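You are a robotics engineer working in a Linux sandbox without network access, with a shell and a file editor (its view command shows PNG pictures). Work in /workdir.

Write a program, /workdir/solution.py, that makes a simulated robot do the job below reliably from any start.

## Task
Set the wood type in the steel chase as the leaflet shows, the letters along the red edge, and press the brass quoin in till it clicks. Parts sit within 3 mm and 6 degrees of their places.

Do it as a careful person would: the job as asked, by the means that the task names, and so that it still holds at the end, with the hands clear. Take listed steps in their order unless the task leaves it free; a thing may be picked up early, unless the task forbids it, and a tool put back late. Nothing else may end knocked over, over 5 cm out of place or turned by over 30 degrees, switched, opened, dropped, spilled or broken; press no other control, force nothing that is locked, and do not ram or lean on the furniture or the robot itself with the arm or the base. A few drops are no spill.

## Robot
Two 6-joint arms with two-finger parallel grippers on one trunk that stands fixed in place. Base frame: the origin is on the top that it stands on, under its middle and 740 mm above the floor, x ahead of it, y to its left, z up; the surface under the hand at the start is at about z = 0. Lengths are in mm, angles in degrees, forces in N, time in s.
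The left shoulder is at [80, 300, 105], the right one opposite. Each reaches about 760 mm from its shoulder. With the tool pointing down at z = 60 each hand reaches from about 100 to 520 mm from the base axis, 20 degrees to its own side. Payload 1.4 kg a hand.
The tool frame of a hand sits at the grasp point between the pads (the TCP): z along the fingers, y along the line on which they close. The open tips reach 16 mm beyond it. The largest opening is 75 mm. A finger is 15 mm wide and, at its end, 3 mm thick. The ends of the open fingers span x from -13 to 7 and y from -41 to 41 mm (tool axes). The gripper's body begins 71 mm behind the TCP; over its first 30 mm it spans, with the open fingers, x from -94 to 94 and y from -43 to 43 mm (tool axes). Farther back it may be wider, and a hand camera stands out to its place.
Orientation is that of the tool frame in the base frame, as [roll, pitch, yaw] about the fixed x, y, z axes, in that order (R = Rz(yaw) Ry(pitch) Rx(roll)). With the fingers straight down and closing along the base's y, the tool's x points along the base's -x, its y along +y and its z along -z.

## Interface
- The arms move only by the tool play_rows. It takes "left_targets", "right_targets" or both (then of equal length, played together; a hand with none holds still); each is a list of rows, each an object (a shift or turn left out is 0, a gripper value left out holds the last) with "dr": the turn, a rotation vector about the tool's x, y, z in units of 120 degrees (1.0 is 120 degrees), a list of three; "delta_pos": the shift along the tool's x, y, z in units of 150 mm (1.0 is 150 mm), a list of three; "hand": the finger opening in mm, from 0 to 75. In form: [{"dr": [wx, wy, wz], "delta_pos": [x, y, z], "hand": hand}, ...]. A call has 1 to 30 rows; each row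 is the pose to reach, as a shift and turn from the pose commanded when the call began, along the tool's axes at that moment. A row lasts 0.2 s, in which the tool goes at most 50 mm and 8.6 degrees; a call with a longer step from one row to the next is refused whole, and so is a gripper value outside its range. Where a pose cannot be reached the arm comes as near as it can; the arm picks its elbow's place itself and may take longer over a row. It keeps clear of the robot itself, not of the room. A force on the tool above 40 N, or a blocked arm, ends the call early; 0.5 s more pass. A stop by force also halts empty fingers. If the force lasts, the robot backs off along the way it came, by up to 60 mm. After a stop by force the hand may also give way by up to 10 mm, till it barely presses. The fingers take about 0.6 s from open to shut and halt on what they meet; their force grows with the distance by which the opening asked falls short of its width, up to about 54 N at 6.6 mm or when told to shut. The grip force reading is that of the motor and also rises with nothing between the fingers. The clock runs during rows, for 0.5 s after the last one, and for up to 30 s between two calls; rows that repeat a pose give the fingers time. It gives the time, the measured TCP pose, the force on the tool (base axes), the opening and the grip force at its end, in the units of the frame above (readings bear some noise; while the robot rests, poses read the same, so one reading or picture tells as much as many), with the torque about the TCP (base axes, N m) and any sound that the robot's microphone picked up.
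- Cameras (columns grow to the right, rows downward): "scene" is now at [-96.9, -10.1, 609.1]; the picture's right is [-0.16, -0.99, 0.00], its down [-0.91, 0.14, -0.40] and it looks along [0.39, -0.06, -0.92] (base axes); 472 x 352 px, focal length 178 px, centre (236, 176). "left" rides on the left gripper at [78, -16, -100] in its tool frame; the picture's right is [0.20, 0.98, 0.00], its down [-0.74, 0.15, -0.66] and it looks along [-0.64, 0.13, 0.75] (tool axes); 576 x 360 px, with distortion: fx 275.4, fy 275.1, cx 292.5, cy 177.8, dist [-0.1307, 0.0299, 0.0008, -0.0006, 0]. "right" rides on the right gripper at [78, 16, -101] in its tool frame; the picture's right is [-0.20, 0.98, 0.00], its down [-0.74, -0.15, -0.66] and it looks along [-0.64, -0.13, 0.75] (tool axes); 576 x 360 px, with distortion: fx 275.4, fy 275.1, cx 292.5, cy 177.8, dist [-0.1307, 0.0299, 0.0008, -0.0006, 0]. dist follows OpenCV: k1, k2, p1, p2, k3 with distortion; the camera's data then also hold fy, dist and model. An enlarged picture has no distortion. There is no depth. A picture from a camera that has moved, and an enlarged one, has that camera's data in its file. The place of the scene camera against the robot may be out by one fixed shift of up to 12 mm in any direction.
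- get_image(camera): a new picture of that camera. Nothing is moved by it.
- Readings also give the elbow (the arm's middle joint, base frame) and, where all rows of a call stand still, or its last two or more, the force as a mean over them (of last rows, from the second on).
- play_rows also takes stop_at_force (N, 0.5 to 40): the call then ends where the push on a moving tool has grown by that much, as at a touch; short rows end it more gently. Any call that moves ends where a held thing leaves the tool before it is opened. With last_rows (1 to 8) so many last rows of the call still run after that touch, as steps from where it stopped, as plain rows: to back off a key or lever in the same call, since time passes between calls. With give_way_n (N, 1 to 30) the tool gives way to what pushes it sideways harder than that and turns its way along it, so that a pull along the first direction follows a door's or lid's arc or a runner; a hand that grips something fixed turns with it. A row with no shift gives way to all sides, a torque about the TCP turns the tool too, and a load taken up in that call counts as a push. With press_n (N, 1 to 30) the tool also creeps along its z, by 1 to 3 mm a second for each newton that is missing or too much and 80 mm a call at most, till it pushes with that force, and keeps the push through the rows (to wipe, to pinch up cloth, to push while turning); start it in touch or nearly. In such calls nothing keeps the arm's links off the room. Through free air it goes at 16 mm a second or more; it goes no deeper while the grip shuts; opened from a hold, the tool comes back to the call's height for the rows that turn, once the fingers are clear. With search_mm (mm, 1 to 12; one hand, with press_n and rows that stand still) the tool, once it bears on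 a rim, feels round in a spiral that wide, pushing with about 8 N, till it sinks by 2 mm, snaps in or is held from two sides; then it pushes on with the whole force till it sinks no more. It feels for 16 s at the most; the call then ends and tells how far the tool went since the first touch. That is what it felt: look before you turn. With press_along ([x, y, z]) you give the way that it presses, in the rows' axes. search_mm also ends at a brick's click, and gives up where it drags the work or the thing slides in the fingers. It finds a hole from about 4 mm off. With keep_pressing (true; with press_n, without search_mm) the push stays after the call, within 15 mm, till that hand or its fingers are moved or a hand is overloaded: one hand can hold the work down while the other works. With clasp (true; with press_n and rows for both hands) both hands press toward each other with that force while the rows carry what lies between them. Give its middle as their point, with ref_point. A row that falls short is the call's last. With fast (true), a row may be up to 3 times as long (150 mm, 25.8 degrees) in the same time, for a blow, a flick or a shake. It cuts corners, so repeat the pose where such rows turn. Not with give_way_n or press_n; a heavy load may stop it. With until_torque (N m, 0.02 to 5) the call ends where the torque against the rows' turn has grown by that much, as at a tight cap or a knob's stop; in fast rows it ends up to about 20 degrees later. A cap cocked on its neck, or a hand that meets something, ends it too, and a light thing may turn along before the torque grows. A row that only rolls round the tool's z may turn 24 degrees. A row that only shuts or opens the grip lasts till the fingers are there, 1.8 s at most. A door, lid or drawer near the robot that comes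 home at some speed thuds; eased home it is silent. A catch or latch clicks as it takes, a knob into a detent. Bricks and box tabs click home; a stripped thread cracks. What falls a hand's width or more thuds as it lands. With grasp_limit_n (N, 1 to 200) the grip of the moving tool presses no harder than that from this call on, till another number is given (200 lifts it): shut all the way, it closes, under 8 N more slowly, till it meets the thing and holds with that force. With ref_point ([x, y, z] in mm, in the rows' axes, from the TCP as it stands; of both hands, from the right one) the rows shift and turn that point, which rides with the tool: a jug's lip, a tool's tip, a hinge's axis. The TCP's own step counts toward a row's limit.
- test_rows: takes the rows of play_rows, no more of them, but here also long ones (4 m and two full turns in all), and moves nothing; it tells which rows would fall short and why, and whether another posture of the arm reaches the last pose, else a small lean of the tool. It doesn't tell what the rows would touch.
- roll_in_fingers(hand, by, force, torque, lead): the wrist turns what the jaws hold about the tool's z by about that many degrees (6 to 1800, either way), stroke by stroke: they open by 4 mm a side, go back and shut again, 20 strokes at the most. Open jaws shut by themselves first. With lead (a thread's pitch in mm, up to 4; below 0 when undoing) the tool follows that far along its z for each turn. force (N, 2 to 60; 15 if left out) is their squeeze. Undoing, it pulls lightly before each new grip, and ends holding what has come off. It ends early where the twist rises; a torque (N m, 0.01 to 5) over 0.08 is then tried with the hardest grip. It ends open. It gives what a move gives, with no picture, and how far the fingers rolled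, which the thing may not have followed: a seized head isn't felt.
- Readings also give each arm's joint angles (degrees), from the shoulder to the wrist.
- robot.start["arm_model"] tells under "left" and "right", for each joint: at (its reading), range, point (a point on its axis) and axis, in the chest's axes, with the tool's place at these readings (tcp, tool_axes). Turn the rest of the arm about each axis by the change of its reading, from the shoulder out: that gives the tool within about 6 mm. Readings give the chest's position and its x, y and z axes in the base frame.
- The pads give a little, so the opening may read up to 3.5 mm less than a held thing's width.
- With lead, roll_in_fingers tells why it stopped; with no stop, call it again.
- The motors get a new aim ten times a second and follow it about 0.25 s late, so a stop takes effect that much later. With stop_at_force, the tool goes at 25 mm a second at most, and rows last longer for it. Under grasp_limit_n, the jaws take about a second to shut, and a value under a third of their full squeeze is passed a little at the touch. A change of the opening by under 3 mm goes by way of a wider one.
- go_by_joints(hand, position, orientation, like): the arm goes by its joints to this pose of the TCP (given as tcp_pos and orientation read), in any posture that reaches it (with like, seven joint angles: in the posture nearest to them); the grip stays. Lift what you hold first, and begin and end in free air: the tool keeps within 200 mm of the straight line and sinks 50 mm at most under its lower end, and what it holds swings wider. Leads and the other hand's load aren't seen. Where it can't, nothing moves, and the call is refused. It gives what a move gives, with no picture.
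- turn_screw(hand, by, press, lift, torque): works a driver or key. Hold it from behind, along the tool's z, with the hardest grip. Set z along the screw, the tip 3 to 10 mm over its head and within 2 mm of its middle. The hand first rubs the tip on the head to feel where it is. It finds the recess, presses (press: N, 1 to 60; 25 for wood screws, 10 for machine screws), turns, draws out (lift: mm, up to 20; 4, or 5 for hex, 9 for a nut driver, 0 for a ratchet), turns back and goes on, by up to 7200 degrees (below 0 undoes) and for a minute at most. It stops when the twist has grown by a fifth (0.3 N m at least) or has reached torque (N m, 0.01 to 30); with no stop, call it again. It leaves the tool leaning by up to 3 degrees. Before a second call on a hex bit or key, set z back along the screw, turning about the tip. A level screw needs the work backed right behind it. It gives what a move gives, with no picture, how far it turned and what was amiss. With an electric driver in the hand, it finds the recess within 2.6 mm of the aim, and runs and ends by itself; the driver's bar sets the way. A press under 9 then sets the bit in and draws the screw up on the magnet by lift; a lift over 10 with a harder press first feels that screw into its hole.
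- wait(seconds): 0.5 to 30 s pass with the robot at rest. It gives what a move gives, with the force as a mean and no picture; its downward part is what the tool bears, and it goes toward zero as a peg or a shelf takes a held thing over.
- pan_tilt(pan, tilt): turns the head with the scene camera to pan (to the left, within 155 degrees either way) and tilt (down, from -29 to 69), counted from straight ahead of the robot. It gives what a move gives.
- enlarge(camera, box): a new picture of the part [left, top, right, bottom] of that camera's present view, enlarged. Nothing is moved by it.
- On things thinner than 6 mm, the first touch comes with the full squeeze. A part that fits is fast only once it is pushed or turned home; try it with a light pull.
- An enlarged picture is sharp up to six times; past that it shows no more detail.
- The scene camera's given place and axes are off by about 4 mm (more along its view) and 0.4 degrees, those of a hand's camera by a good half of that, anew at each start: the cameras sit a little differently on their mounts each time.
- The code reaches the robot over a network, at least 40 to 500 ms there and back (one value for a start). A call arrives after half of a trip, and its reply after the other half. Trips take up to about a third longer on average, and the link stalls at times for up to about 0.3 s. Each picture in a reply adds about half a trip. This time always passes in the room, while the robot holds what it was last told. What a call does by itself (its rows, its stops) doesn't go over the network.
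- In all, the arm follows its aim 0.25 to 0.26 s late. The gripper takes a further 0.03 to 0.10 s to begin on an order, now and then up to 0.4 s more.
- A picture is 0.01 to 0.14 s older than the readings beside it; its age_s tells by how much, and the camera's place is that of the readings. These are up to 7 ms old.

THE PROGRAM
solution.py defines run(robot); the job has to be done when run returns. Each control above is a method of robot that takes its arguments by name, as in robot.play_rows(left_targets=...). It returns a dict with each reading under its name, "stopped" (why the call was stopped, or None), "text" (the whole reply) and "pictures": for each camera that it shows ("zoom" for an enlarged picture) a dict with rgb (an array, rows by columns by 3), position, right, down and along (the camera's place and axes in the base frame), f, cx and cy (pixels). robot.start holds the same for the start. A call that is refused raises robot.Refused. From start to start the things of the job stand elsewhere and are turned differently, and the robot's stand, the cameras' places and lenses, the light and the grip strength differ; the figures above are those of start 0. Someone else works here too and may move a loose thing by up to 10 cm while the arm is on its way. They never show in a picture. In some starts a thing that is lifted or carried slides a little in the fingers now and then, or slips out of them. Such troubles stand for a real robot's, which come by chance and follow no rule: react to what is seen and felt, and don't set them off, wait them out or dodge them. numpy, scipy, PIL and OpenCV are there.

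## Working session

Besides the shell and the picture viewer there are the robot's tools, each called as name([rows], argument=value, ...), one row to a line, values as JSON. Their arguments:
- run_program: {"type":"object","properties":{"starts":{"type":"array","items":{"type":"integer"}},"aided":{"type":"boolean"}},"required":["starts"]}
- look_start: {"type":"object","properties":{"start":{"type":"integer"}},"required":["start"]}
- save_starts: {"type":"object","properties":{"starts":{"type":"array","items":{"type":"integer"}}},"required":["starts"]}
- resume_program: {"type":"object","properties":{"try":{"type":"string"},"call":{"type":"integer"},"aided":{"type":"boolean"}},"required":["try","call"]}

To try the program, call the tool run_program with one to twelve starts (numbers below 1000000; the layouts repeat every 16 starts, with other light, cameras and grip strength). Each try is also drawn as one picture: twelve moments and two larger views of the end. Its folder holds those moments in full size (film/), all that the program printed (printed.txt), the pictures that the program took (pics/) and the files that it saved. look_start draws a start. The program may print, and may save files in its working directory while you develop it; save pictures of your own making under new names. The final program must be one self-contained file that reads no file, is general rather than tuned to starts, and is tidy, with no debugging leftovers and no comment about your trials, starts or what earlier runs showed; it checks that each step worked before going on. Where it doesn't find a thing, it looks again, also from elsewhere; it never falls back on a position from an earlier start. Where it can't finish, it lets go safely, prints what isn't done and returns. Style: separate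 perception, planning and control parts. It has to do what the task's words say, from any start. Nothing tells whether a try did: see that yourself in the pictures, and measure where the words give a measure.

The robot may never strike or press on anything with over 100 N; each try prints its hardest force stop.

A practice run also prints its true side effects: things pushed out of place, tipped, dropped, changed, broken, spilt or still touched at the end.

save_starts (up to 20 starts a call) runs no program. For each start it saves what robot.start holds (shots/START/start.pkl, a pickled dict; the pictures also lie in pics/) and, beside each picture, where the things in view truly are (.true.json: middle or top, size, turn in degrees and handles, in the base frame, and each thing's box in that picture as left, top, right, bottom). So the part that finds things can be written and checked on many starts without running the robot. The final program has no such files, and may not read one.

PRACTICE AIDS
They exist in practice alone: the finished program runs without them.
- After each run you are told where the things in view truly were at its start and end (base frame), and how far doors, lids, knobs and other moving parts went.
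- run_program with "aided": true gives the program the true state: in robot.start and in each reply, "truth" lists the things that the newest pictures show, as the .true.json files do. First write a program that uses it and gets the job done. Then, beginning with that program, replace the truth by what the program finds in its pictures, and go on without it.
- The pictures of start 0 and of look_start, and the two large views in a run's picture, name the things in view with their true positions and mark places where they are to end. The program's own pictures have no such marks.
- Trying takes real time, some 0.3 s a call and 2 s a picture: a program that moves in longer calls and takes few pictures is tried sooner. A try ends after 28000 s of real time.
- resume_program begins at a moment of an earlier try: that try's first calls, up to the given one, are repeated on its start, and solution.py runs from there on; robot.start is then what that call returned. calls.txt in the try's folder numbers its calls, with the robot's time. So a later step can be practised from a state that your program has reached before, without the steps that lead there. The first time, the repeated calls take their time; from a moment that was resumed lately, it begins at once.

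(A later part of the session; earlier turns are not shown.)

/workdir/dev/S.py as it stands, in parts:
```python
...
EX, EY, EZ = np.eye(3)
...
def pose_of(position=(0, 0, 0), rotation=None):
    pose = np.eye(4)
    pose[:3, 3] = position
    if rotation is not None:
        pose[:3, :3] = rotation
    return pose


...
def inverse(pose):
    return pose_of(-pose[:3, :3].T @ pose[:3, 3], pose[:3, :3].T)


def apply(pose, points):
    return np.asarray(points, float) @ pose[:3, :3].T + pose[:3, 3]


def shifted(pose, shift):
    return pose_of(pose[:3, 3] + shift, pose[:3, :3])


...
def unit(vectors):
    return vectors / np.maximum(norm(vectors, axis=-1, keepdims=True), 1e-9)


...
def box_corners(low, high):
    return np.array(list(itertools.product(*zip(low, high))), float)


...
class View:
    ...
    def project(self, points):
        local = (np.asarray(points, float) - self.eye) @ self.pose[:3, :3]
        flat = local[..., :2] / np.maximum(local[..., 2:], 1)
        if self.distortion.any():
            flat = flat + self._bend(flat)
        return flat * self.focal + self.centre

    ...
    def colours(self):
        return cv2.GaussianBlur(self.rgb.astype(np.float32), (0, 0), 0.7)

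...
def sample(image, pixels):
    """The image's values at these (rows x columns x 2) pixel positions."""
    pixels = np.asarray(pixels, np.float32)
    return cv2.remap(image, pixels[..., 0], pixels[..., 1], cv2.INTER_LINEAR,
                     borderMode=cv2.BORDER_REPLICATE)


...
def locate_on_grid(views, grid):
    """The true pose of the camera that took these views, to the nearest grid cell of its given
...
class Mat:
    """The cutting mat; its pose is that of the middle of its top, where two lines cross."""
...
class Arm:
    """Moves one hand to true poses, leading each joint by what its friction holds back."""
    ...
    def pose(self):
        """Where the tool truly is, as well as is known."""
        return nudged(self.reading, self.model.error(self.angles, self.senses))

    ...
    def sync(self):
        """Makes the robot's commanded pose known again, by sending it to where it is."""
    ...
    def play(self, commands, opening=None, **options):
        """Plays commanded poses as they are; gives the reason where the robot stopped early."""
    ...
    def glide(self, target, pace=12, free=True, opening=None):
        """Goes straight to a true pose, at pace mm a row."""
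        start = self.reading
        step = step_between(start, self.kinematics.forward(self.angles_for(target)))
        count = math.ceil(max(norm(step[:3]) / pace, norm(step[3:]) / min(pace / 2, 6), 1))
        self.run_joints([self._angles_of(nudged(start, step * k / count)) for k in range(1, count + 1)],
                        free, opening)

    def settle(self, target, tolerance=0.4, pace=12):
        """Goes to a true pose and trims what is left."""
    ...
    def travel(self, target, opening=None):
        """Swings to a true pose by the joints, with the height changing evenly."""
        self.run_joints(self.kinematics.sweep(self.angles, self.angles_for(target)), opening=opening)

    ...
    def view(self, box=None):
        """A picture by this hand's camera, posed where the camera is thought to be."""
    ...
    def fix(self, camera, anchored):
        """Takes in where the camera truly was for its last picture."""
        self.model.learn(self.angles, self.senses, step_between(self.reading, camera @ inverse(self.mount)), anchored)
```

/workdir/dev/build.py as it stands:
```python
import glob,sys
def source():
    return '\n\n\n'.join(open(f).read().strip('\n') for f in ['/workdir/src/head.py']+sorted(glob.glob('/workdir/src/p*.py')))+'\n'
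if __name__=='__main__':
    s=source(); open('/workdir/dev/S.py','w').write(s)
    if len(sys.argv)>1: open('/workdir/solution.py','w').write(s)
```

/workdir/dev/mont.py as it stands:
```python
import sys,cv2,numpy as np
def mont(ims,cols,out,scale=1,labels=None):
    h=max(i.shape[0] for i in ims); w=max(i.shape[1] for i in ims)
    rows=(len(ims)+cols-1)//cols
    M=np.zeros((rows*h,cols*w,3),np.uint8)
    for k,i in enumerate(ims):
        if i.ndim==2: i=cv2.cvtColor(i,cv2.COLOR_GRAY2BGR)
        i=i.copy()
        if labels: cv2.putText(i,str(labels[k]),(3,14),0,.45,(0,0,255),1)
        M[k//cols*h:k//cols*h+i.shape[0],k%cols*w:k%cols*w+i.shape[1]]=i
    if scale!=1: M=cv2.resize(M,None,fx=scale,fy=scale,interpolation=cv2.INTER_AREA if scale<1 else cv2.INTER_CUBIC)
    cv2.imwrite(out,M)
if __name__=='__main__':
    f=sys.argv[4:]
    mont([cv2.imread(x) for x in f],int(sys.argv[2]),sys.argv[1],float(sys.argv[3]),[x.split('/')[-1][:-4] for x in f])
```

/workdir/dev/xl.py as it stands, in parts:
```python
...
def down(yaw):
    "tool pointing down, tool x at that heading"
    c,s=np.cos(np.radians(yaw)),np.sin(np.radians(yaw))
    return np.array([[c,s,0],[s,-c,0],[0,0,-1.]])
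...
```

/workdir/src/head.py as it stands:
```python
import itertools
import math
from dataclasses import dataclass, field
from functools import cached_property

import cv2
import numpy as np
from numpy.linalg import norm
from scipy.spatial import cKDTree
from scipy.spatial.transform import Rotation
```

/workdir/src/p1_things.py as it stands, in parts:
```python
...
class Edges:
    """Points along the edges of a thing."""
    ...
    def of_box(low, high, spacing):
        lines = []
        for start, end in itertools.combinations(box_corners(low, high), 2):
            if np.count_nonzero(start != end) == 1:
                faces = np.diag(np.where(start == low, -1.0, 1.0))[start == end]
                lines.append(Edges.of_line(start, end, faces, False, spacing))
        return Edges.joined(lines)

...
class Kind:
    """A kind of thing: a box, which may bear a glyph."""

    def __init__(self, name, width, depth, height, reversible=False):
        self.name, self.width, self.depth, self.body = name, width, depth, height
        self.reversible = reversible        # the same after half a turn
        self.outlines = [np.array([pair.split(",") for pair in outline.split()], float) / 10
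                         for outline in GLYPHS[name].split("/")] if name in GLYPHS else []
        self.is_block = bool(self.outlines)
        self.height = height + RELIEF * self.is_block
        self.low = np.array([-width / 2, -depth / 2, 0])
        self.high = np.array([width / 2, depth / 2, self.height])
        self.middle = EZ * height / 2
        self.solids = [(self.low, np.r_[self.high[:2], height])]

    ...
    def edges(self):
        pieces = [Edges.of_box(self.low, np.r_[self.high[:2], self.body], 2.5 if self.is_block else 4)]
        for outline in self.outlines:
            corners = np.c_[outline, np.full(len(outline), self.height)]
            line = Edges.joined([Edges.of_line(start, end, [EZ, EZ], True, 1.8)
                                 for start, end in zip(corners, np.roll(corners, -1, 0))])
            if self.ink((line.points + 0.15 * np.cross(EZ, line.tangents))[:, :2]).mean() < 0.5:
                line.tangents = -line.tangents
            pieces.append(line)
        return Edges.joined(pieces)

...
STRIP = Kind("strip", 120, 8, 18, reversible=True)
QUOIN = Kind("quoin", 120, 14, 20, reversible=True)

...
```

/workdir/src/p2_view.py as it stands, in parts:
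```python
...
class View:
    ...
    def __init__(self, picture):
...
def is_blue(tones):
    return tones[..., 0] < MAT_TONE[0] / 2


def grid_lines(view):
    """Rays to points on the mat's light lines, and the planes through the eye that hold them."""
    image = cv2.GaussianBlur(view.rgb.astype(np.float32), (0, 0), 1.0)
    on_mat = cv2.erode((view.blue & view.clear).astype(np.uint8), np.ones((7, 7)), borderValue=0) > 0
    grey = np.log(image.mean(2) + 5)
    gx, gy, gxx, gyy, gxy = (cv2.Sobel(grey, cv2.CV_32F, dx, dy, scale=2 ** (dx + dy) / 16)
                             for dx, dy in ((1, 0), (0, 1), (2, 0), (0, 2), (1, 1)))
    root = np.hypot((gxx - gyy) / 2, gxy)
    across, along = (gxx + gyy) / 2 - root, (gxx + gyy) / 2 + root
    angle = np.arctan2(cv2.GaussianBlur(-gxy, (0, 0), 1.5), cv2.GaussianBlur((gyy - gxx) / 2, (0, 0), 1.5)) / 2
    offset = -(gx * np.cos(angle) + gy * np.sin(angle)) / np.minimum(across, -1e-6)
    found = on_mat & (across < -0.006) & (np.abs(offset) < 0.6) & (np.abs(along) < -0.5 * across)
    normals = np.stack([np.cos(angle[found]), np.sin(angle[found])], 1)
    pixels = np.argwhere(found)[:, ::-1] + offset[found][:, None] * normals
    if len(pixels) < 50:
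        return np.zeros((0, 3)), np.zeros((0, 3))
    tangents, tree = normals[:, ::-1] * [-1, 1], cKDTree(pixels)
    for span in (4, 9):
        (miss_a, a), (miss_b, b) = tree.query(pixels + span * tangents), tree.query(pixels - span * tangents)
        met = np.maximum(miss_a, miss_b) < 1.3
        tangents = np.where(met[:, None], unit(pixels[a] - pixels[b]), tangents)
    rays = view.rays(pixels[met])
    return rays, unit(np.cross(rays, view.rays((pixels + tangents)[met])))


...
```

View /workdir/pics/a.png

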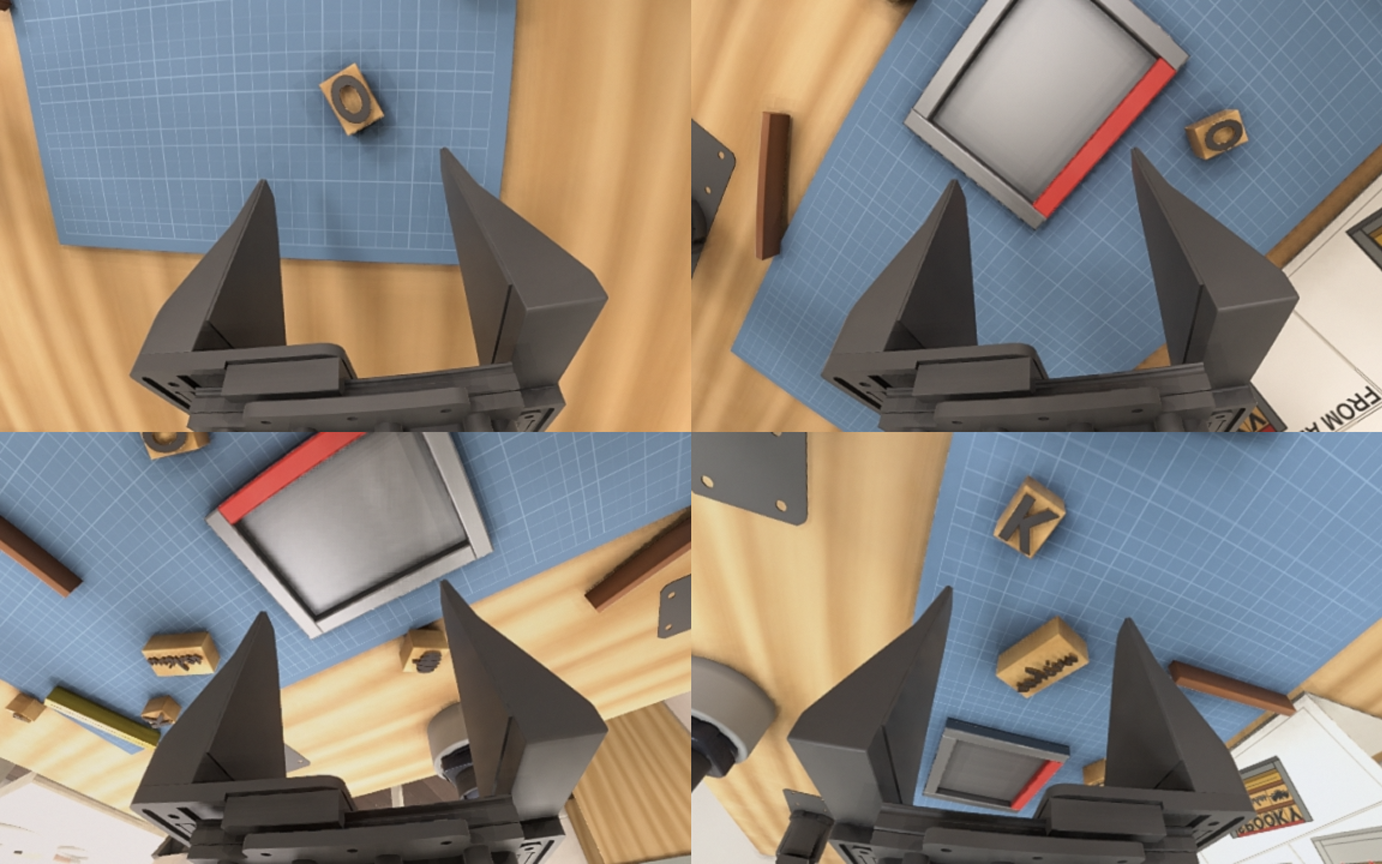

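```bash
cd /workdir; cp solution.py dev/exp_survey.py; cat dev/t13.py; cat > solution.py <<'E'
import sys,os,time,pickle
sys.path.insert(0,'/workdir/dev')
from xl import down
from S import *
def run(robot):
    st=robot.start; T=st['truth']; T=T['things'] if isinstance(T,dict) else T
    A={h:Arm(robot,h) for h in ('left','right')}
    for a in A.values(): a.sync()
    b=[t for t in T if 'board' in t['name']][0]; mat=Mat(pose_of([315,b['centre'][1],6])); log={}
    C=np.array([t['centre'][:2] for t in T]); R=np.array([max(t['size'][:2])/2 if 'board' not in t['name'] and 'leaf' not in t['name'] else -500 for t in T])
    for h,a in A.items():
        s=1 if h=='left' else -1
        G=np.array([[x,y] for x in range(280,400,10) for y in range(int(b['centre'][1])-330,int(b['centre'][1])+330,10) if 40<s*y<330])
        p=G[(norm(G[:,None]-C,axis=2)-R).min(1).argmax()]
        H=np.degrees(np.arctan2(p[1]-s*300,p[0]-60))
        def look():
            v=a.view(); given=v.pose.copy(); c=locate_on_grid([v],mat.pose)
            if c is not None: a.fix(c,False)
            return v,c
        a.travel(pose_of([*p,90],down(180+H))); look()
        tgt=pose_of([*p,60],down(180+H)); a.settle(tgt); L=[]
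        for o in (75,50,28,8,0):
            a.play([a.command]*5,o); v,c=look(); z=a.view([170,90,410,240])
            L.append((a.opening,a.reading,v,z,c))
        M=[]
        for z in (32,28,26,24,22,20,18,16):
            a.glide(pose_of([*p,z],down(180+H)),6,free=z>27); f=a.force
            v=a.view(); c=locate_on_grid([v],mat.pose)
            if c is not None:
                if z>27: a.fix(c,False)
                tip=apply(c@inverse(a.mount),[0,0,16]); M.append((z,a.reading,c,f))
                print(h,z,'tip',(tip-[*p,6]).round(2),f,round(a.pose[2,3],1))
        a.glide(tgt); a.travel(pose_of([250,s*300,170],down(180)),75)
        log[h]=(L,M,a.mount)
    pickle.dump(log,open('log.pkl','wb'))
E
```

```text
import sys,pickle,time; sys.path.insert(0,'/workdir/dev')
from S import *; from mont import mont
np.set_printoptions(suppress=True,linewidth=160,precision=2)

def fix(v):
    v.clear=np.pad(np.ones(v.size[::-1]-4,bool),2); return v
D={}
for s in (0,1,4,6,7,8,9,10,13,15):
    L,st=pickle.load(open(f'/workdir/runs/010_start{s}/log.pkl','rb')); t0=time.time()
    KK={h:Kinematics(st['arm_model'][h],pose_of(st['chest position'])) for h in ('left','right')}
    truth={}
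    for l in [st]+L:
        T=l['truth']; T=T['things'] if isinstance(T,dict) else T
        for t in T: truth[tuple(t['centre'])]=t
    for k,l in enumerate(L):
        for v in [l['full']]+l['tiles']:
            fix(v)
            for h in KK:
                for a,e,r in KK[h].bones(l["q"][h]): v.hide(np.vstack([a+BALL*r,e+BALL*r]))
        g=l["full"].pose.copy(); match_exposure(l["tiles"],l["full"])

        if k==0:
            mat,cam=find_mat(l['full'],l['tiles'])
            b=[t for t in truth.values() if 'board' in t['name']][0]
            print(s,mat.pose[:3,3]-b['centre'],turn_vector(mat.pose[:3,:3])[2].round(2),step_between(g,cam),round(time.time()-t0,1))
        for v in l['tiles']: v.pose=cam
        y=mat.pose[1,3]; top=top_view(l['tiles'],(0,y-470),(500,y+470),20,1.5)
        D[s,k]=(top,mat,list(truth.values()),pose_of([b['centre'][0],b['centre'][1],6]))
pickle.dump(D,open('/workdir/dev/maps.pkl','wb'))
ims=[]
for key in ((0,0),(7,1),(9,0),(13,1)):
    top=D[key][0]; im=np.clip(top.rgb[...,::-1],0,255).astype(np.uint8); im[~top.clear]=im[~top.clear]*[.6,.6,1]; ims.append(im)
mont(ims,2,'/workdir/pics/a.png',.66)
```

run_program(starts=[3,5,19,21], aided=true)

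```text
start 3: the program ran to its end; ended at 83 s after 84 calls; force stops 0; side effects: none; picture: runs/011_start3/film.png
truly, at the start (base frame, mm): letter y block middle [292.0, -177.0, 18.0], turned -9.0 degrees; letter k block middle [211.0, 257.0, 18.0], turned 167.0 degrees; letter o block middle [382.0, -312.0, 18.0], turned -150.0 degrees; letter o block middle [367.0, 46.0, 18.0], turned 156.0 degrees; letter p block middle [296.0, 404.0, 15.0], turned 152.0 degrees; letter s block middle [386.0, -193.0, 18.0], turned -127.0 degrees; bat block middle [442.0, -229.0, 18.0], turned -83.0 degrees; word block middle [252.0, 172.0, 18.0], turned 63.0 degrees; pumpkin block middle [147.0, -1.0, 15.0], turned -41.0 degrees; spacing strip middle [403.0, 197.0, 15.0], turned 2.0 degrees; spacing strip middle [142.0, -193.0, 12.0], turned -67.0 degrees; spring quoin middle [234.0, 330.0, 16.0], turned 16.0 degrees; type project board middle [315.0, -5.0, 3.0], turned -90.0 degrees; steel chase middle [265.0, -5.0, 12.0], turned -90.0 degrees; type leaflet middle [582.0, 1.0, 133.0], turned -89.0 degrees
truly, at the end (base frame, mm): letter y block middle [292.0, -177.0, 18.0], turned -9.0 degrees; letter k block middle [211.0, 257.0, 18.0], turned 167.0 degrees; letter o block middle [382.0, -312.0, 18.0], turned -150.0 degrees; letter o block middle [367.0, 46.0, 18.0], turned 156.0 degrees; letter p block middle [296.0, 404.0, 15.0], turned 152.0 degrees; letter s block middle [386.0, -193.0, 18.0], turned -128.0 degrees; bat block middle [442.0, -229.0, 18.0], turned -83.0 degrees; word block middle [252.0, 172.0, 18.0], turned 63.0 degrees; pumpkin block middle [147.0, -1.0, 15.0], turned -41.0 degrees; spacing strip middle [403.0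, 197.0, 15.0], turned 2.0 degrees; spacing strip middle [142.0, -193.0, 12.0], turned -67.0 degrees; spring quoin middle [234.0, 330.0, 16.0], turned 16.0 degrees; steel chase middle [265.0, -5.0, 12.0], turned -90.0 degrees; type project board middle [315.0, -5.0, 3.0], turned -90.0 degrees; type leaflet middle [582.0, 1.0, 133.0], turned -89.0 degrees
left 32 tip [ 0.98  0.31 11.43] [-0.3  0.5  0.1] 33.4
left 28 tip [-0.19  0.22  4.88] [0.2 0.6 0.2] 26.9
left 26 tip [-0.87 -0.25  2.96] [0.1 0.5 0.2] 24.7
left 24 tip [ 0.89 -0.31  2.07] [-0.4 -0.4 -0.7] 24.0
left 22 tip [0.6  0.08 1.15] [-0.7  0.3  2.5] 22.9
left 20 tip [0.6  0.08 1.15] [-0.4  0.   4.4] 22.7
left 18 tip [0.6  0.08 1.15] [-0.5  0.3  5.8] 22.7
left 16 tip [0.6  0.08 1.15] [ 0.7 -0.4  7.2] 22.7
right 32 tip [-1.49 -0.27 10.14] [-0.1  0.7 -0.1] 32.1
right 28 tip [-0.28 -0.16  6.05] [-0.5 -0.6 -0.3] 28.1
right 26 tip [-0.45 -0.25  4.26] [ 0.3 -0.1 -0.6] 26.0
right 24 tip [-0.84 -0.27  2.34] [ 0.6 -0.9  0.8] 24.2
right 22 tip [-0.84 -0.27  2.33] [0.2 0.4 4.1] 24.0
right 20 tip [-0.84 -0.28  2.32] [ 0.1 -0.1  6.7] 23.8
right 18 tip [-0.84 -0.27  2.32] [1.5 0.2 8.4] 23.7
right 16 tip [-0.85 -0.26  2.33] [ 1.  -0.3 10.4] 23.8

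start 5: the program ran to its end; ended at 83 s after 84 calls; force stops 0; side effects: none; picture: runs/011_start5/film.png
truly, at the start (base frame, mm): letter y block middle [112.0, -131.0, 12.0], turned -46.0 degrees; letter k block middle [237.0, 217.0, 18.0], turned 174.0 degrees; letter o block middle [166.0, -131.0, 18.0], turned 21.0 degrees; letter o block middle [444.0, 172.0, 18.0], turned -73.0 degrees; letter p block middle [151.0, 146.0, 15.0], turned -82.0 degrees; letter s block middle [367.0, -291.0, 18.0], turned 7.0 degrees; bat block middle [291.0, -149.0, 18.0], turned -143.0 degrees; word block middle [430.0, 98.0, 18.0], turned 133.0 degrees; pumpkin block middle [197.0, -351.0, 18.0], turned -144.0 degrees; spacing strip middle [324.0, 345.0, 15.0], turned -121.0 degrees; spacing strip middle [408.0, 20.0, 15.0], turned -29.0 degrees; spring quoin middle [280.0, 99.0, 16.0], turned -172.0 degrees; type project board middle [315.0, -5.0, 3.0], turned -90.0 degrees; steel chase middle [265.0, -5.0, 12.0], turned -90.0 degrees; type leaflet middle [582.0, 1.0, 133.0], turned -90.0 degrees
truly, at the end (base frame, mm): letter y block middle [112.0, -131.0, 12.0], turned -46.0 degrees; letter k block middle [237.0, 217.0, 18.0], turned 174.0 degrees; letter o block middle [166.0, -131.0, 18.0], turned 21.0 degrees; letter o block middle [444.0, 172.0, 18.0], turned -72.0 degrees; letter p block middle [151.0, 146.0, 15.0], turned -82.0 degrees; letter s block middle [367.0, -291.0, 18.0], turned 7.0 degrees; bat block middle [291.0, -149.0, 18.0], turned -142.0 degrees; word block middle [430.0, 98.0, 18.0], turned 134.0 degrees; pumpkin block middle [197.0, -351.0, 18.0], turned -144.0 degrees; spacing strip middle [324.0, 345.0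, 15.0], turned -120.0 degrees; spacing strip middle [408.0, 20.0, 15.0], turned -29.0 degrees; spring quoin middle [280.0, 99.0, 16.0], turned -172.0 degrees; steel chase middle [265.0, -5.0, 12.0], turned -90.0 degrees; type project board middle [315.0, -5.0, 3.0], turned -90.0 degrees; type leaflet middle [582.0, 1.0, 133.0], turned -90.0 degrees
left 32 tip [-3.91  1.38  9.65] [-0.7 -0.5 -0.7] 31.6
left 28 tip [ 1.35 -0.03  6.13] [-1.1 -0.3 -0.3] 28.1
left 26 tip [0.29 0.3  2.74] [ 1.2 -0.9 -1.1] 25.0
left 24 tip [-0.62  0.58  0.91] [ 0.8  0.6 -0.5] 23.3
left 22 tip [-0.75  0.6   0.02] [-0.4  1.   2.6] 22.0
left 20 tip [-0.76  0.6   0.02] [ 0.9 -0.3  3.9] 21.8
left 18 tip [-0.76  0.61  0.02] [ 0.3 -0.6  3.4] 21.8
left 16 tip [-0.76  0.61  0.01] [1.  0.  5.4] 21.6
right 32 tip [-2.2  -1.9  10.25] [ 0.3 -0.1  0.9] 32.2
right 28 tip [ 0.2  -0.29  4.49] [ 0.1  0.3 -0.1] 26.5
right 26 tip [ 0.14 -0.11  4.5 ] [-0.5  0.6  0.8] 26.2
right 24 tip [ 0.19 -0.13  3.74] [1.6 0.6 0.1] 25.5
right 22 tip [-0.31 -0.67  0.08] [ 0.2 -1.1  0.4] 21.9
right 20 tip [ 0.26 -0.4  -1.37] [-0.4  0.3  1.2] 20.8
right 18 tip [-0.07 -0.19 -4.4 ] [2.2 0.7 0.4] 17.3
right 16 tip [-0.07 -0.19 -4.41] [ 1.7 -1.   3. ] 17.1

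start 19: the program ran to its end; ended at 75 s after 84 calls; force stops 0; side effects: none; picture: runs/011_start19/film.png
truly, at the start (base frame, mm): letter y block middle [292.0, -177.0, 18.0], turned -9.0 degrees; letter k block middle [211.0, 257.0, 18.0], turned 167.0 degrees; letter o block middle [382.0, -312.0, 18.0], turned -150.0 degrees; letter o block middle [367.0, 46.0, 18.0], turned 156.0 degrees; letter p block middle [296.0, 404.0, 15.0], turned 152.0 degrees; letter s block middle [386.0, -193.0, 18.0], turned -127.0 degrees; bat block middle [442.0, -229.0, 18.0], turned -83.0 degrees; word block middle [252.0, 172.0, 18.0], turned 63.0 degrees; pumpkin block middle [147.0, -1.0, 15.0], turned -41.0 degrees; spacing strip middle [403.0, 197.0, 15.0], turned 2.0 degrees; spacing strip middle [142.0, -193.0, 12.0], turned -67.0 degrees; spring quoin middle [234.0, 330.0, 16.0], turned 16.0 degrees; type project board middle [315.0, -5.0, 3.0], turned -90.0 degrees; steel chase middle [265.0, -5.0, 12.0], turned -90.0 degrees; type leaflet middle [582.0, 1.0, 133.0], turned -89.0 degrees
truly, at the end (base frame, mm): letter y block middle [292.0, -177.0, 18.0], turned -9.0 degrees; letter k block middle [211.0, 257.0, 18.0], turned 167.0 degrees; letter o block middle [382.0, -312.0, 18.0], turned -150.0 degrees; letter o block middle [367.0, 46.0, 18.0], turned 156.0 degrees; letter p block middle [296.0, 404.0, 15.0], turned 152.0 degrees; letter s block middle [386.0, -193.0, 18.0], turned -128.0 degrees; bat block middle [442.0, -229.0, 18.0], turned -83.0 degrees; word block middle [252.0, 172.0, 18.0], turned 63.0 degrees; pumpkin block middle [147.0, -1.0, 15.0], turned -41.0 degrees; spacing strip middle [403.0, 197.0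, 15.0], turned 2.0 degrees; spacing strip middle [142.0, -193.0, 12.0], turned -67.0 degrees; spring quoin middle [234.0, 330.0, 16.0], turned 16.0 degrees; steel chase middle [265.0, -5.0, 12.0], turned -90.0 degrees; type project board middle [315.0, -5.0, 3.0], turned -90.0 degrees; type leaflet middle [582.0, 1.0, 133.0], turned -89.0 degrees
left 32 tip [ 0.5   0.18 10.09] [-1.1  0.4  0.3] 32.1
left 28 tip [0.71 0.17 4.29] [-0.4 -0.2  0. ] 26.3
left 26 tip [0.09 0.13 2.8 ] [1.3 0.  0.1] 24.9
left 24 tip [-0.77  0.06  0.43] [0.4 0.2 0.6] 22.5
left 22 tip [-0.72  0.06 -0.43] [ 0.8 -0.1  0.4] 21.6
left 20 tip [-1.05  0.02 -2.1 ] [1.  0.  1.9] 19.7
left 18 tip [-1.06  0.02 -2.1 ] [-0.6  0.4  4.7] 19.6
left 16 tip [-1.06  0.02 -2.1 ] [0.8 1.2 5.7] 19.4
right 32 tip [-0.41  0.3   9.27] [0.2 1.  0.5] 31.3
right 28 tip [-0.41 -0.08  5.98] [-0.8  0.  -0.4] 28.0
right 26 tip [-0.83 -0.34  4.  ] [-0.5 -1.   1.1] 25.9
right 24 tip [-0.63 -0.74  1.7 ] [-0.7  0.9  0.1] 23.7
right 22 tip [ 0.25 -0.69  0.41] [0.  0.7 0.2] 22.3
right 20 tip [-0.06 -0.66 -0.47] [ 0.8 -1.3  3.5] 21.6
right 18 tip [-0.06 -0.66 -0.48] [0.8 0.8 4.5] 21.2
right 16 tip [-0.06 -0.66 -0.48] [-0.2  0.4  7.3] 21.2

start 21: the program ran to its end; ended at 99 s after 79 calls; force stops 0; side effects: none; picture: runs/011_start21/film.png
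truly, at the start (base frame, mm): letter y block middle [112.0, -131.0, 12.0], turned -46.0 degrees; letter k block middle [237.0, 217.0, 18.0], turned 174.0 degrees; letter o block middle [166.0, -131.0, 18.0], turned 21.0 degrees; letter o block middle [444.0, 172.0, 18.0], turned -73.0 degrees; letter p block middle [151.0, 146.0, 15.0], turned -82.0 degrees; letter s block middle [367.0, -291.0, 18.0], turned 7.0 degrees; bat block middle [291.0, -149.0, 18.0], turned -143.0 degrees; word block middle [430.0, 98.0, 18.0], turned 133.0 degrees; pumpkin block middle [197.0, -351.0, 18.0], turned -144.0 degrees; spacing strip middle [324.0, 345.0, 15.0], turned -121.0 degrees; spacing strip middle [408.0, 20.0, 15.0], turned -29.0 degrees; spring quoin middle [280.0, 99.0, 16.0], turned -172.0 degrees; type project board middle [315.0, -5.0, 3.0], turned -90.0 degrees; steel chase middle [265.0, -5.0, 12.0], turned -90.0 degrees; type leaflet middle [582.0, 1.0, 133.0], turned -90.0 degrees
truly, at the end (base frame, mm): letter y block middle [112.0, -131.0, 12.0], turned -46.0 degrees; letter k block middle [237.0, 217.0, 18.0], turned 174.0 degrees; letter o block middle [166.0, -131.0, 18.0], turned 21.0 degrees; letter o block middle [444.0, 172.0, 18.0], turned -72.0 degrees; letter p block middle [151.0, 146.0, 15.0], turned -82.0 degrees; letter s block middle [367.0, -291.0, 18.0], turned 7.0 degrees; bat block middle [291.0, -149.0, 18.0], turned -142.0 degrees; word block middle [430.0, 98.0, 18.0], turned 134.0 degrees; pumpkin block middle [197.0, -351.0, 18.0], turned -144.0 degrees; spacing strip middle [324.0, 345.0, 15.0], turned -120.0 degrees; spacing strip middle [408.0, 20.0, 15.0], turned -29.0 degrees; spring quoin middle [280.0, 99.0, 16.0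], turned -172.0 degrees; steel chase middle [265.0, -5.0, 12.0], turned -90.0 degrees; type project board middle [315.0, -5.0, 3.0], turned -90.0 degrees; type leaflet middle [582.0, 1.0, 133.0], turned -90.0 degrees
left 32 tip [-1.09 -0.24  9.04] [ 0.5 -0.2  0. ] 31.0
left 28 tip [-0.88 -0.24  5.48] [-0.1  0.7  0.8] 27.5
left 26 tip [-0.23  0.08  4.89] [-0.5 -0.4  0.6] 26.6
left 24 tip [ 0.63 -0.25  3.31] [ 0.6 -0.7  3. ] 25.0
left 22 tip [ 0.63 -0.25  3.32] [ 0.5 -0.8  5.5] 24.9
left 20 tip [ 0.63 -0.25  3.31] [1.1 0.  6. ] 24.8
left 18 tip [ 0.63 -0.25  3.31] [ 1.8 -0.8  6.9] 24.8
left 16 tip [ 0.61 -0.21  3.33] [1.1 0.4 8.6] 24.8
right 32 tip [-4.98 -1.13  9.6 ] [ 0.7 -0.3  0.3] 31.6
right 28 tip [-0.67 -0.32  4.98] [-1.9 -0.9  0. ] 27.0
right 26 tip [ 0.61 -0.21  3.84] [-1.  -0.3 -0.3] 25.9
right 24 tip [ 0.83 -0.15  3.83] [1.4 0.9 1.8] 25.9
right 22 tip [ 0.83 -0.15  3.82] [1.5 0.4 3.6] 25.7
right 20 tip [ 0.83 -0.16  3.82] [1.3 1.6 6.8] 25.8
right 18 tip [ 0.83 -0.16  3.81] [1.3 0.3 7.8] 25.8
right 16 tip [ 0.82 -0.16  3.82] [2.8 1.3 7.9] 25.8
```

```bash
cd /workdir/dev; python3 - <<'E'
import pickle,sys
from S import *
from mont import mont
L=pickle.load(open('/workdir/runs/011_start19/log.pkl','rb'))['right'][0]
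print([l[0] for l in L])
ims=[cv2.resize(l[3].rgb[...,::-1].astype(np.uint8),(576,360)) for l in L[:5:2]]+[l[2].rgb[...,::-1].astype(np.uint8) for l in L[:5:2]]
print(L[0][3].rgb.shape,L[0][3].focal)
mont(ims,3,'/workdir/pics/a.png',1)
E
```

```text
[75.0, 50.1, 28.3, 7.9, 0.0]
(358, 576, 3) [633.6 633.6]
```

View /workdir/pics/a.png

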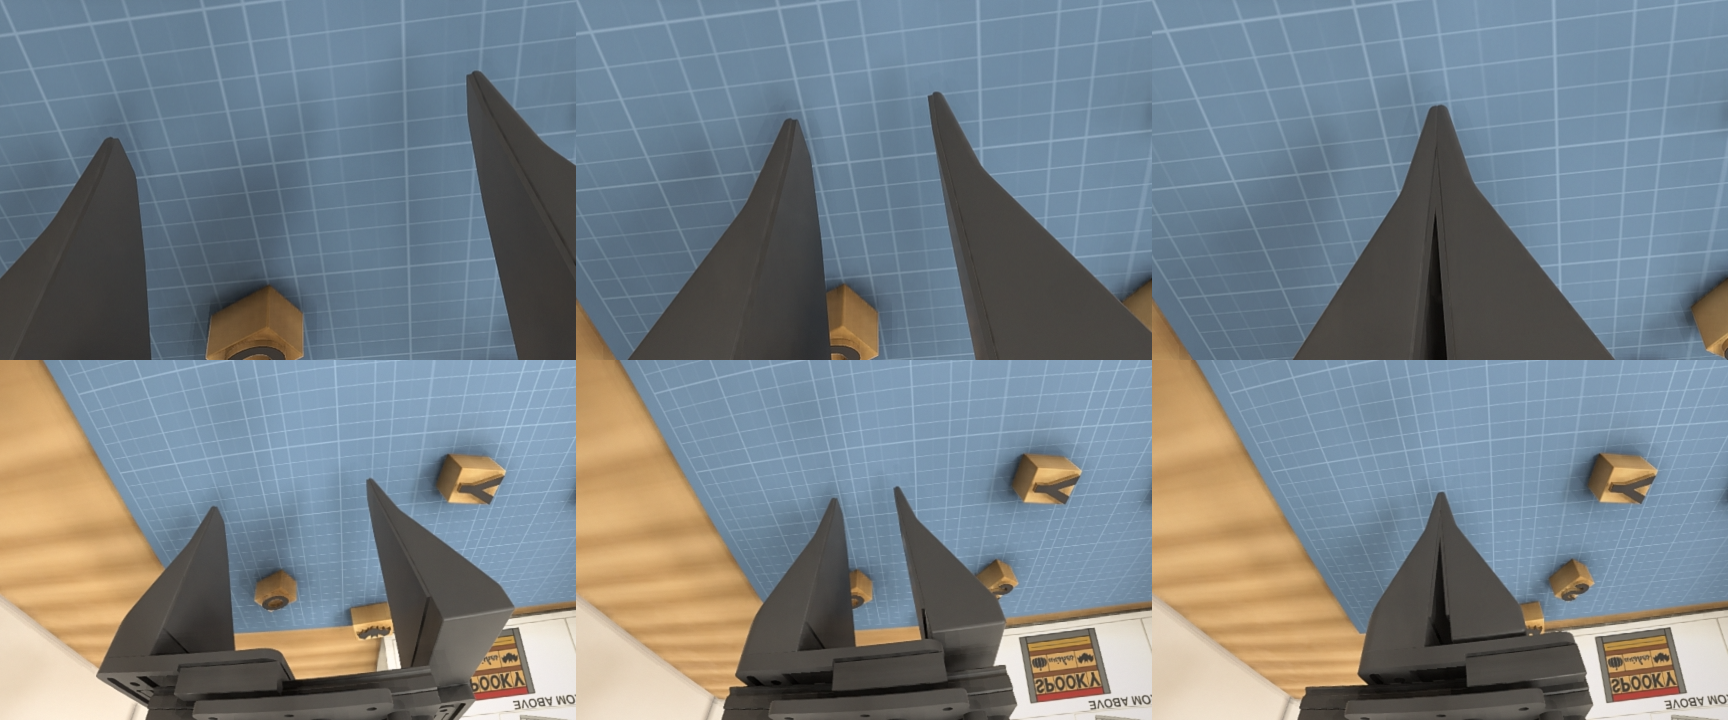

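```bash
cd /workdir/dev; cat > t20.py <<'E'
import pickle,sys
from S import *
from mont import mont
np.set_printoptions(suppress=True,linewidth=160,precision=2)
def apex(view,y):
    ys,zs=np.arange(y-12,y+12,.1),np.arange(2,32,.1)
    pts=np.dstack(np.meshgrid([6],ys,zs,indexing='ij')).reshape(1,len(ys),3,len(zs)) if 0 else np.stack(np.broadcast_arrays(6,ys[None],zs[:,None]),-1)
    blue=sample(view.colours[...,2],view.project(pts))
    dark=blue<(np.percentile(blue,2)+np.median(blue[-80:]))/2
    lab=cv2.connectedComponents(np.uint8(dark))[1]; dark=lab==np.bincount(lab[0][dark[0]]).argmax()
    last=np.flatnonzero(dark.sum(1)>12)[-1]
    return np.array([6,np.mean(np.broadcast_to(ys,dark.shape)[last-6:last][dark[last-6:last]]),zs[last]]),dark
ims=[]
for s in (3,5,19,21):
  for h,(L,M,mount) in pickle.load(open(f'/workdir/runs/011_start{s}/log.pkl','rb')).items():
    touch=apply(M[-1][2]@inverse(mount),[0,0,16])[2]-6
    out=[]
    for o,rd,v,z,c in L[:3]:
        z.pose=mount; A=[apex(z,sg*(o/2+1.4)) for sg in (-1,1)]
        if o>70: ims+=[np.uint8(a[1])*255 for a in A]
        out.append(np.array([a[0] for a in A]))
    eye=mount[:3,3]
    sep=np.array([a[1,1]-a[0,1] for a in out]); op=np.array([l[0] for l in L[:3]]); k,w=np.polyfit(op,sep,1)
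    a=out[0]; r=unit(a-eye); t=np.linalg.lstsq(np.c_[-r[0],r[1]],[0,75+2.8,0],rcond=None)[0]; mid=eye+(r*t[:,None]).mean(0)
    print(s,h,'touch tip z',round(16+touch,2),'mid',mid,'d',round(mid[2]-16-touch,2),'k',round(k,4),'w',round(w/k,2),'dz',(a[1,2]-a[0,2]).round(2))
mont(ims,8,'/workdir/pics/a.png',.6)
E
python3 t20.py
```

```text
3 left touch tip z 17.15 mid [ 3.12 -0.67 15.65] d -1.49 k 0.9572 w 3.17 dz -0.4
3 right touch tip z 18.33 mid [ 5.36  0.05 16.54] d -1.79 k 0.983 w 3.36 dz -0.2
5 left touch tip z 16.01 mid [ 3.85  1.56 14.28] d -1.73 k 0.965 w 3.22 dz -0.1
5 right touch tip z 11.59 mid [7.46 0.17 9.61] d -1.98 k 0.9927 w 4.71 dz -0.2
19 left touch tip z 13.9 mid [ 6.37 -1.53 12.26] d -1.63 k 0.9882 w 3.95 dz 0.5
19 right touch tip z 15.52 mid [ 9.49  1.06 13.63] d -1.89 k 1.0458 w 3.16 dz 0.3
21 left touch tip z 19.33 mid [ 4.96  0.18 17.63] d -1.71 k 0.9737 w 3.84 dz 0.7
21 right touch tip z 19.82 mid [ 2.87 -0.55 18.03] d -1.79 k 0.9385 w 4.33 dz -0.3
```

```bash
cd /workdir/dev; cat > t21.py <<'E'
from t20 import *
FINGER = [[(6.5, 0, 16), (6.5, 3.3, 16), (-5.5, 0, 16), (-5.5, 3.3, 16), (7, 0, -6), (7, 7.3, -6), (-27, 0, -6), (-27, 7.3, -6)],
          [(7, 0, -6), (7, 7.3, -6), (-27, 0, -6), (-27, 7.3, -6), (7, 0, -46), (7, 27, -46), (-62, 0, -46), (-62, 27, -46),(7,0,-72),(7,25,-72),(-62,0,-72),(-62,25,-72)]]
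BODY=box_corners([-94,-52,-110],[22,52,-68])
ims=[]
for s,h in ((19,'right'),(3,'left')):
    L,M,mount=pickle.load(open(f'/workdir/runs/011_start{s}/log.pkl','rb'))[h]
    z=L[0][3]; z.pose=mount; a=np.array([apex(z,sg*39)[0] for sg in (-1,1)]); eye=mount[:3,3]
    r=unit(a-eye); t=np.linalg.lstsq(np.c_[-r[0],r[1]],[0,75+3.5,0],rcond=None)[0]; mid=eye+(r*t[:,None]).mean(0)
    mount=shifted(mount,[5.5,0,15.3]-mid)
    for o,rd,v,z,c in L[:5:2]:
        v.pose=mount; im=v.rgb[...,::-1].copy()
        for P in [(np.array(f)+[0,o/2,0])*[1,sg,1] for f in FINGER for sg in (-1,1)]+[BODY]:
            cv2.polylines(im,[cv2.convexHull(np.clip(v.project(P),-9000,9000).astype(np.int32))],True,(0,255,0))
        ims.append(im)
mont(ims,3,'/workdir/pics/a.png',1)
E
sed -i 's/^ims=\[\]$/ims=[]/; s/^for s in (3,5,19,21):/for s in ((3,5,19,21) if __name__=="__main__" else ()):/; s/^mont(ims,8/if ims: mont(ims,8/' t20.py; python3 t21.py
```

```text
(no output)
```

View /workdir/pics/a.png

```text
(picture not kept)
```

```bash
cd /workdir
python3 - <<'E'
import re
p='/workdir/src/p1_things.py'; s=open(p).read()
s=s.replace('''    def __init__(self, name, width, depth, height, reversible=False):
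        self.name, self.width, self.depth, self.body = name, width, depth, height
        self.reversible = reversible        # the same after half a turn
''','''    def __init__(self, name, width, depth, height, reversible=False, chamfer=0.0):
        self.name, self.width, self.depth, self.body = name, width, depth, height
        self.reversible = reversible        # the same after half a turn
        self.chamfer = chamfer              # the height at which its upright sides begin
''')
s=s.replace("pieces = [Edges.of_box(self.low, np.r_[self.high[:2], self.body], 2.5 if self.is_block else 4)]",
"pieces = [Edges.of_box(self.low + EZ * self.chamfer, np.r_[self.high[:2], self.body], 2.5)]")
s=s.replace('QUOIN = Kind("quoin", 120, 14, 20, reversible=True)','QUOIN = Kind("quoin", 120, 14, 20, reversible=True, chamfer=3.3)')
s=s.rstrip('\n')+'''

# The hand, in tool axes. A finger's cross-sections: z, how far back it reaches along x, its thickness
TIP = 16.0
FINGER = [(TIP, -5.5, 3.3), (-6, -27, 7.3), (-46, -62, 24), (-72, -62, 24)]
FINGER_FRONT = 6.8
APEX = np.array([5.5, 1.75, 15.3])      # the point of a closed finger, as its camera sees it
HAND_BODY = box_corners([-94, -52, -110], [12, 52, -68])


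def hand_hulls(opening):
    """Convex pieces that make up the hand."""
    sections = [box_corners([back, opening / 2, z], [FINGER_FRONT, opening / 2 + thick, z]) for z, back, thick in FINGER]
    pieces = [np.vstack(sections[:2]), np.vstack(sections[1:])]
    return [piece * [1, side, 1] for piece in pieces for side in (1, -1)] + [HAND_BODY]
'''
open(p,'w').write(s)
p='/workdir/src/p2_view.py'; s=open(p).read()
s=s.replace('''def grid_lines(view):''','''def finger_point(view, y):
    """The point of the finger that ends near this y, in a view that is posed in tool axes."""
    ys, zs = np.arange(y - 12, y + 12, 0.1), np.arange(2, 32, 0.1)
    pixels = view.project(np.stack(np.broadcast_arrays(APEX[0], ys[None], zs[:, None]), -1))
    light = sample(view.colours[..., 2], pixels)
    dark = light < (np.percentile(light, 2) + np.median(light[-80:])) / 2
    if not dark[0].any():
        return None
    patches = cv2.connectedComponents(np.uint8(dark))[1]
    finger = patches == np.bincount(patches[0][dark[0]]).argmax()
    last = np.flatnonzero(np.r_[99, finger.sum(1)] > 12)[-1] - 1
    if last < 30 or finger[last - 20].sum() > 75 or is_blue(sample(view.tones, pixels))[last + 5:].mean() < 0.9:
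        return None
    return np.array([APEX[0], ys[np.nonzero(finger[last - 6:last])[1]].mean(), zs[last]])


def mount_from_fingers(view, opening):
    """The camera's pose in the tool frame, shifted till the open fingers show where they are."""
    apart = opening + 2 * APEX[1]
    points = [finger_point(view, side * apart / 2) for side in (-1, 1)]
    if any(point is None for point in points):
        return None
    rays = unit(np.array(points) - view.eye)
    lengths, misfit, _, _ = np.linalg.lstsq(rays.T * [-1, 1], apart * EY, rcond=None)
    shift = APEX * [1, 0, 1] - view.eye - lengths @ rays / 2
    return shifted(view.pose, shift) if misfit[0] < 1.5 and norm(shift) < 10 else None


def grid_lines(view):''')
open(p,'w').write(s)
E
python3 dev/build.py; cd dev; cat > t22.py <<'E'
import pickle
from S import *
np.set_printoptions(suppress=True,linewidth=160,precision=2)
for s in (3,5,19,21):
  for h,(L,M,mount) in pickle.load(open(f'/workdir/runs/011_start{s}/log.pkl','rb')).items():
    z=L[0][3]; z.pose=mount; m=mount_from_fingers(z,75)
    print(s,h,None if m is None else (m[:3,3]-mount[:3,3],(apply(M[-1][2]@inverse(m),[0,0,16])[2]-6).round(2)))
E
python3 t22.py
```

```text
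3 left (array([ 3.02,  0.56, -1.37]), np.float64(-0.21))
3 right (array([ 0.8 ,  0.09, -2.28]), np.float64(0.04))
5 left (array([ 2.38, -1.77, -0.07]), np.float64(-0.07))
5 right (array([-1.35, -0.03,  4.73]), np.float64(0.32))
19 left (array([-0.25,  1.39,  2.04]), np.float64(-0.06))
19 right (array([-3.36, -0.9 ,  0.61]), np.float64(0.14))
21 left (array([ 1.21, -0.34, -3.4 ]), np.float64(-0.06))
21 right (array([ 3.29,  0.71, -3.78]), np.float64(0.05))
```

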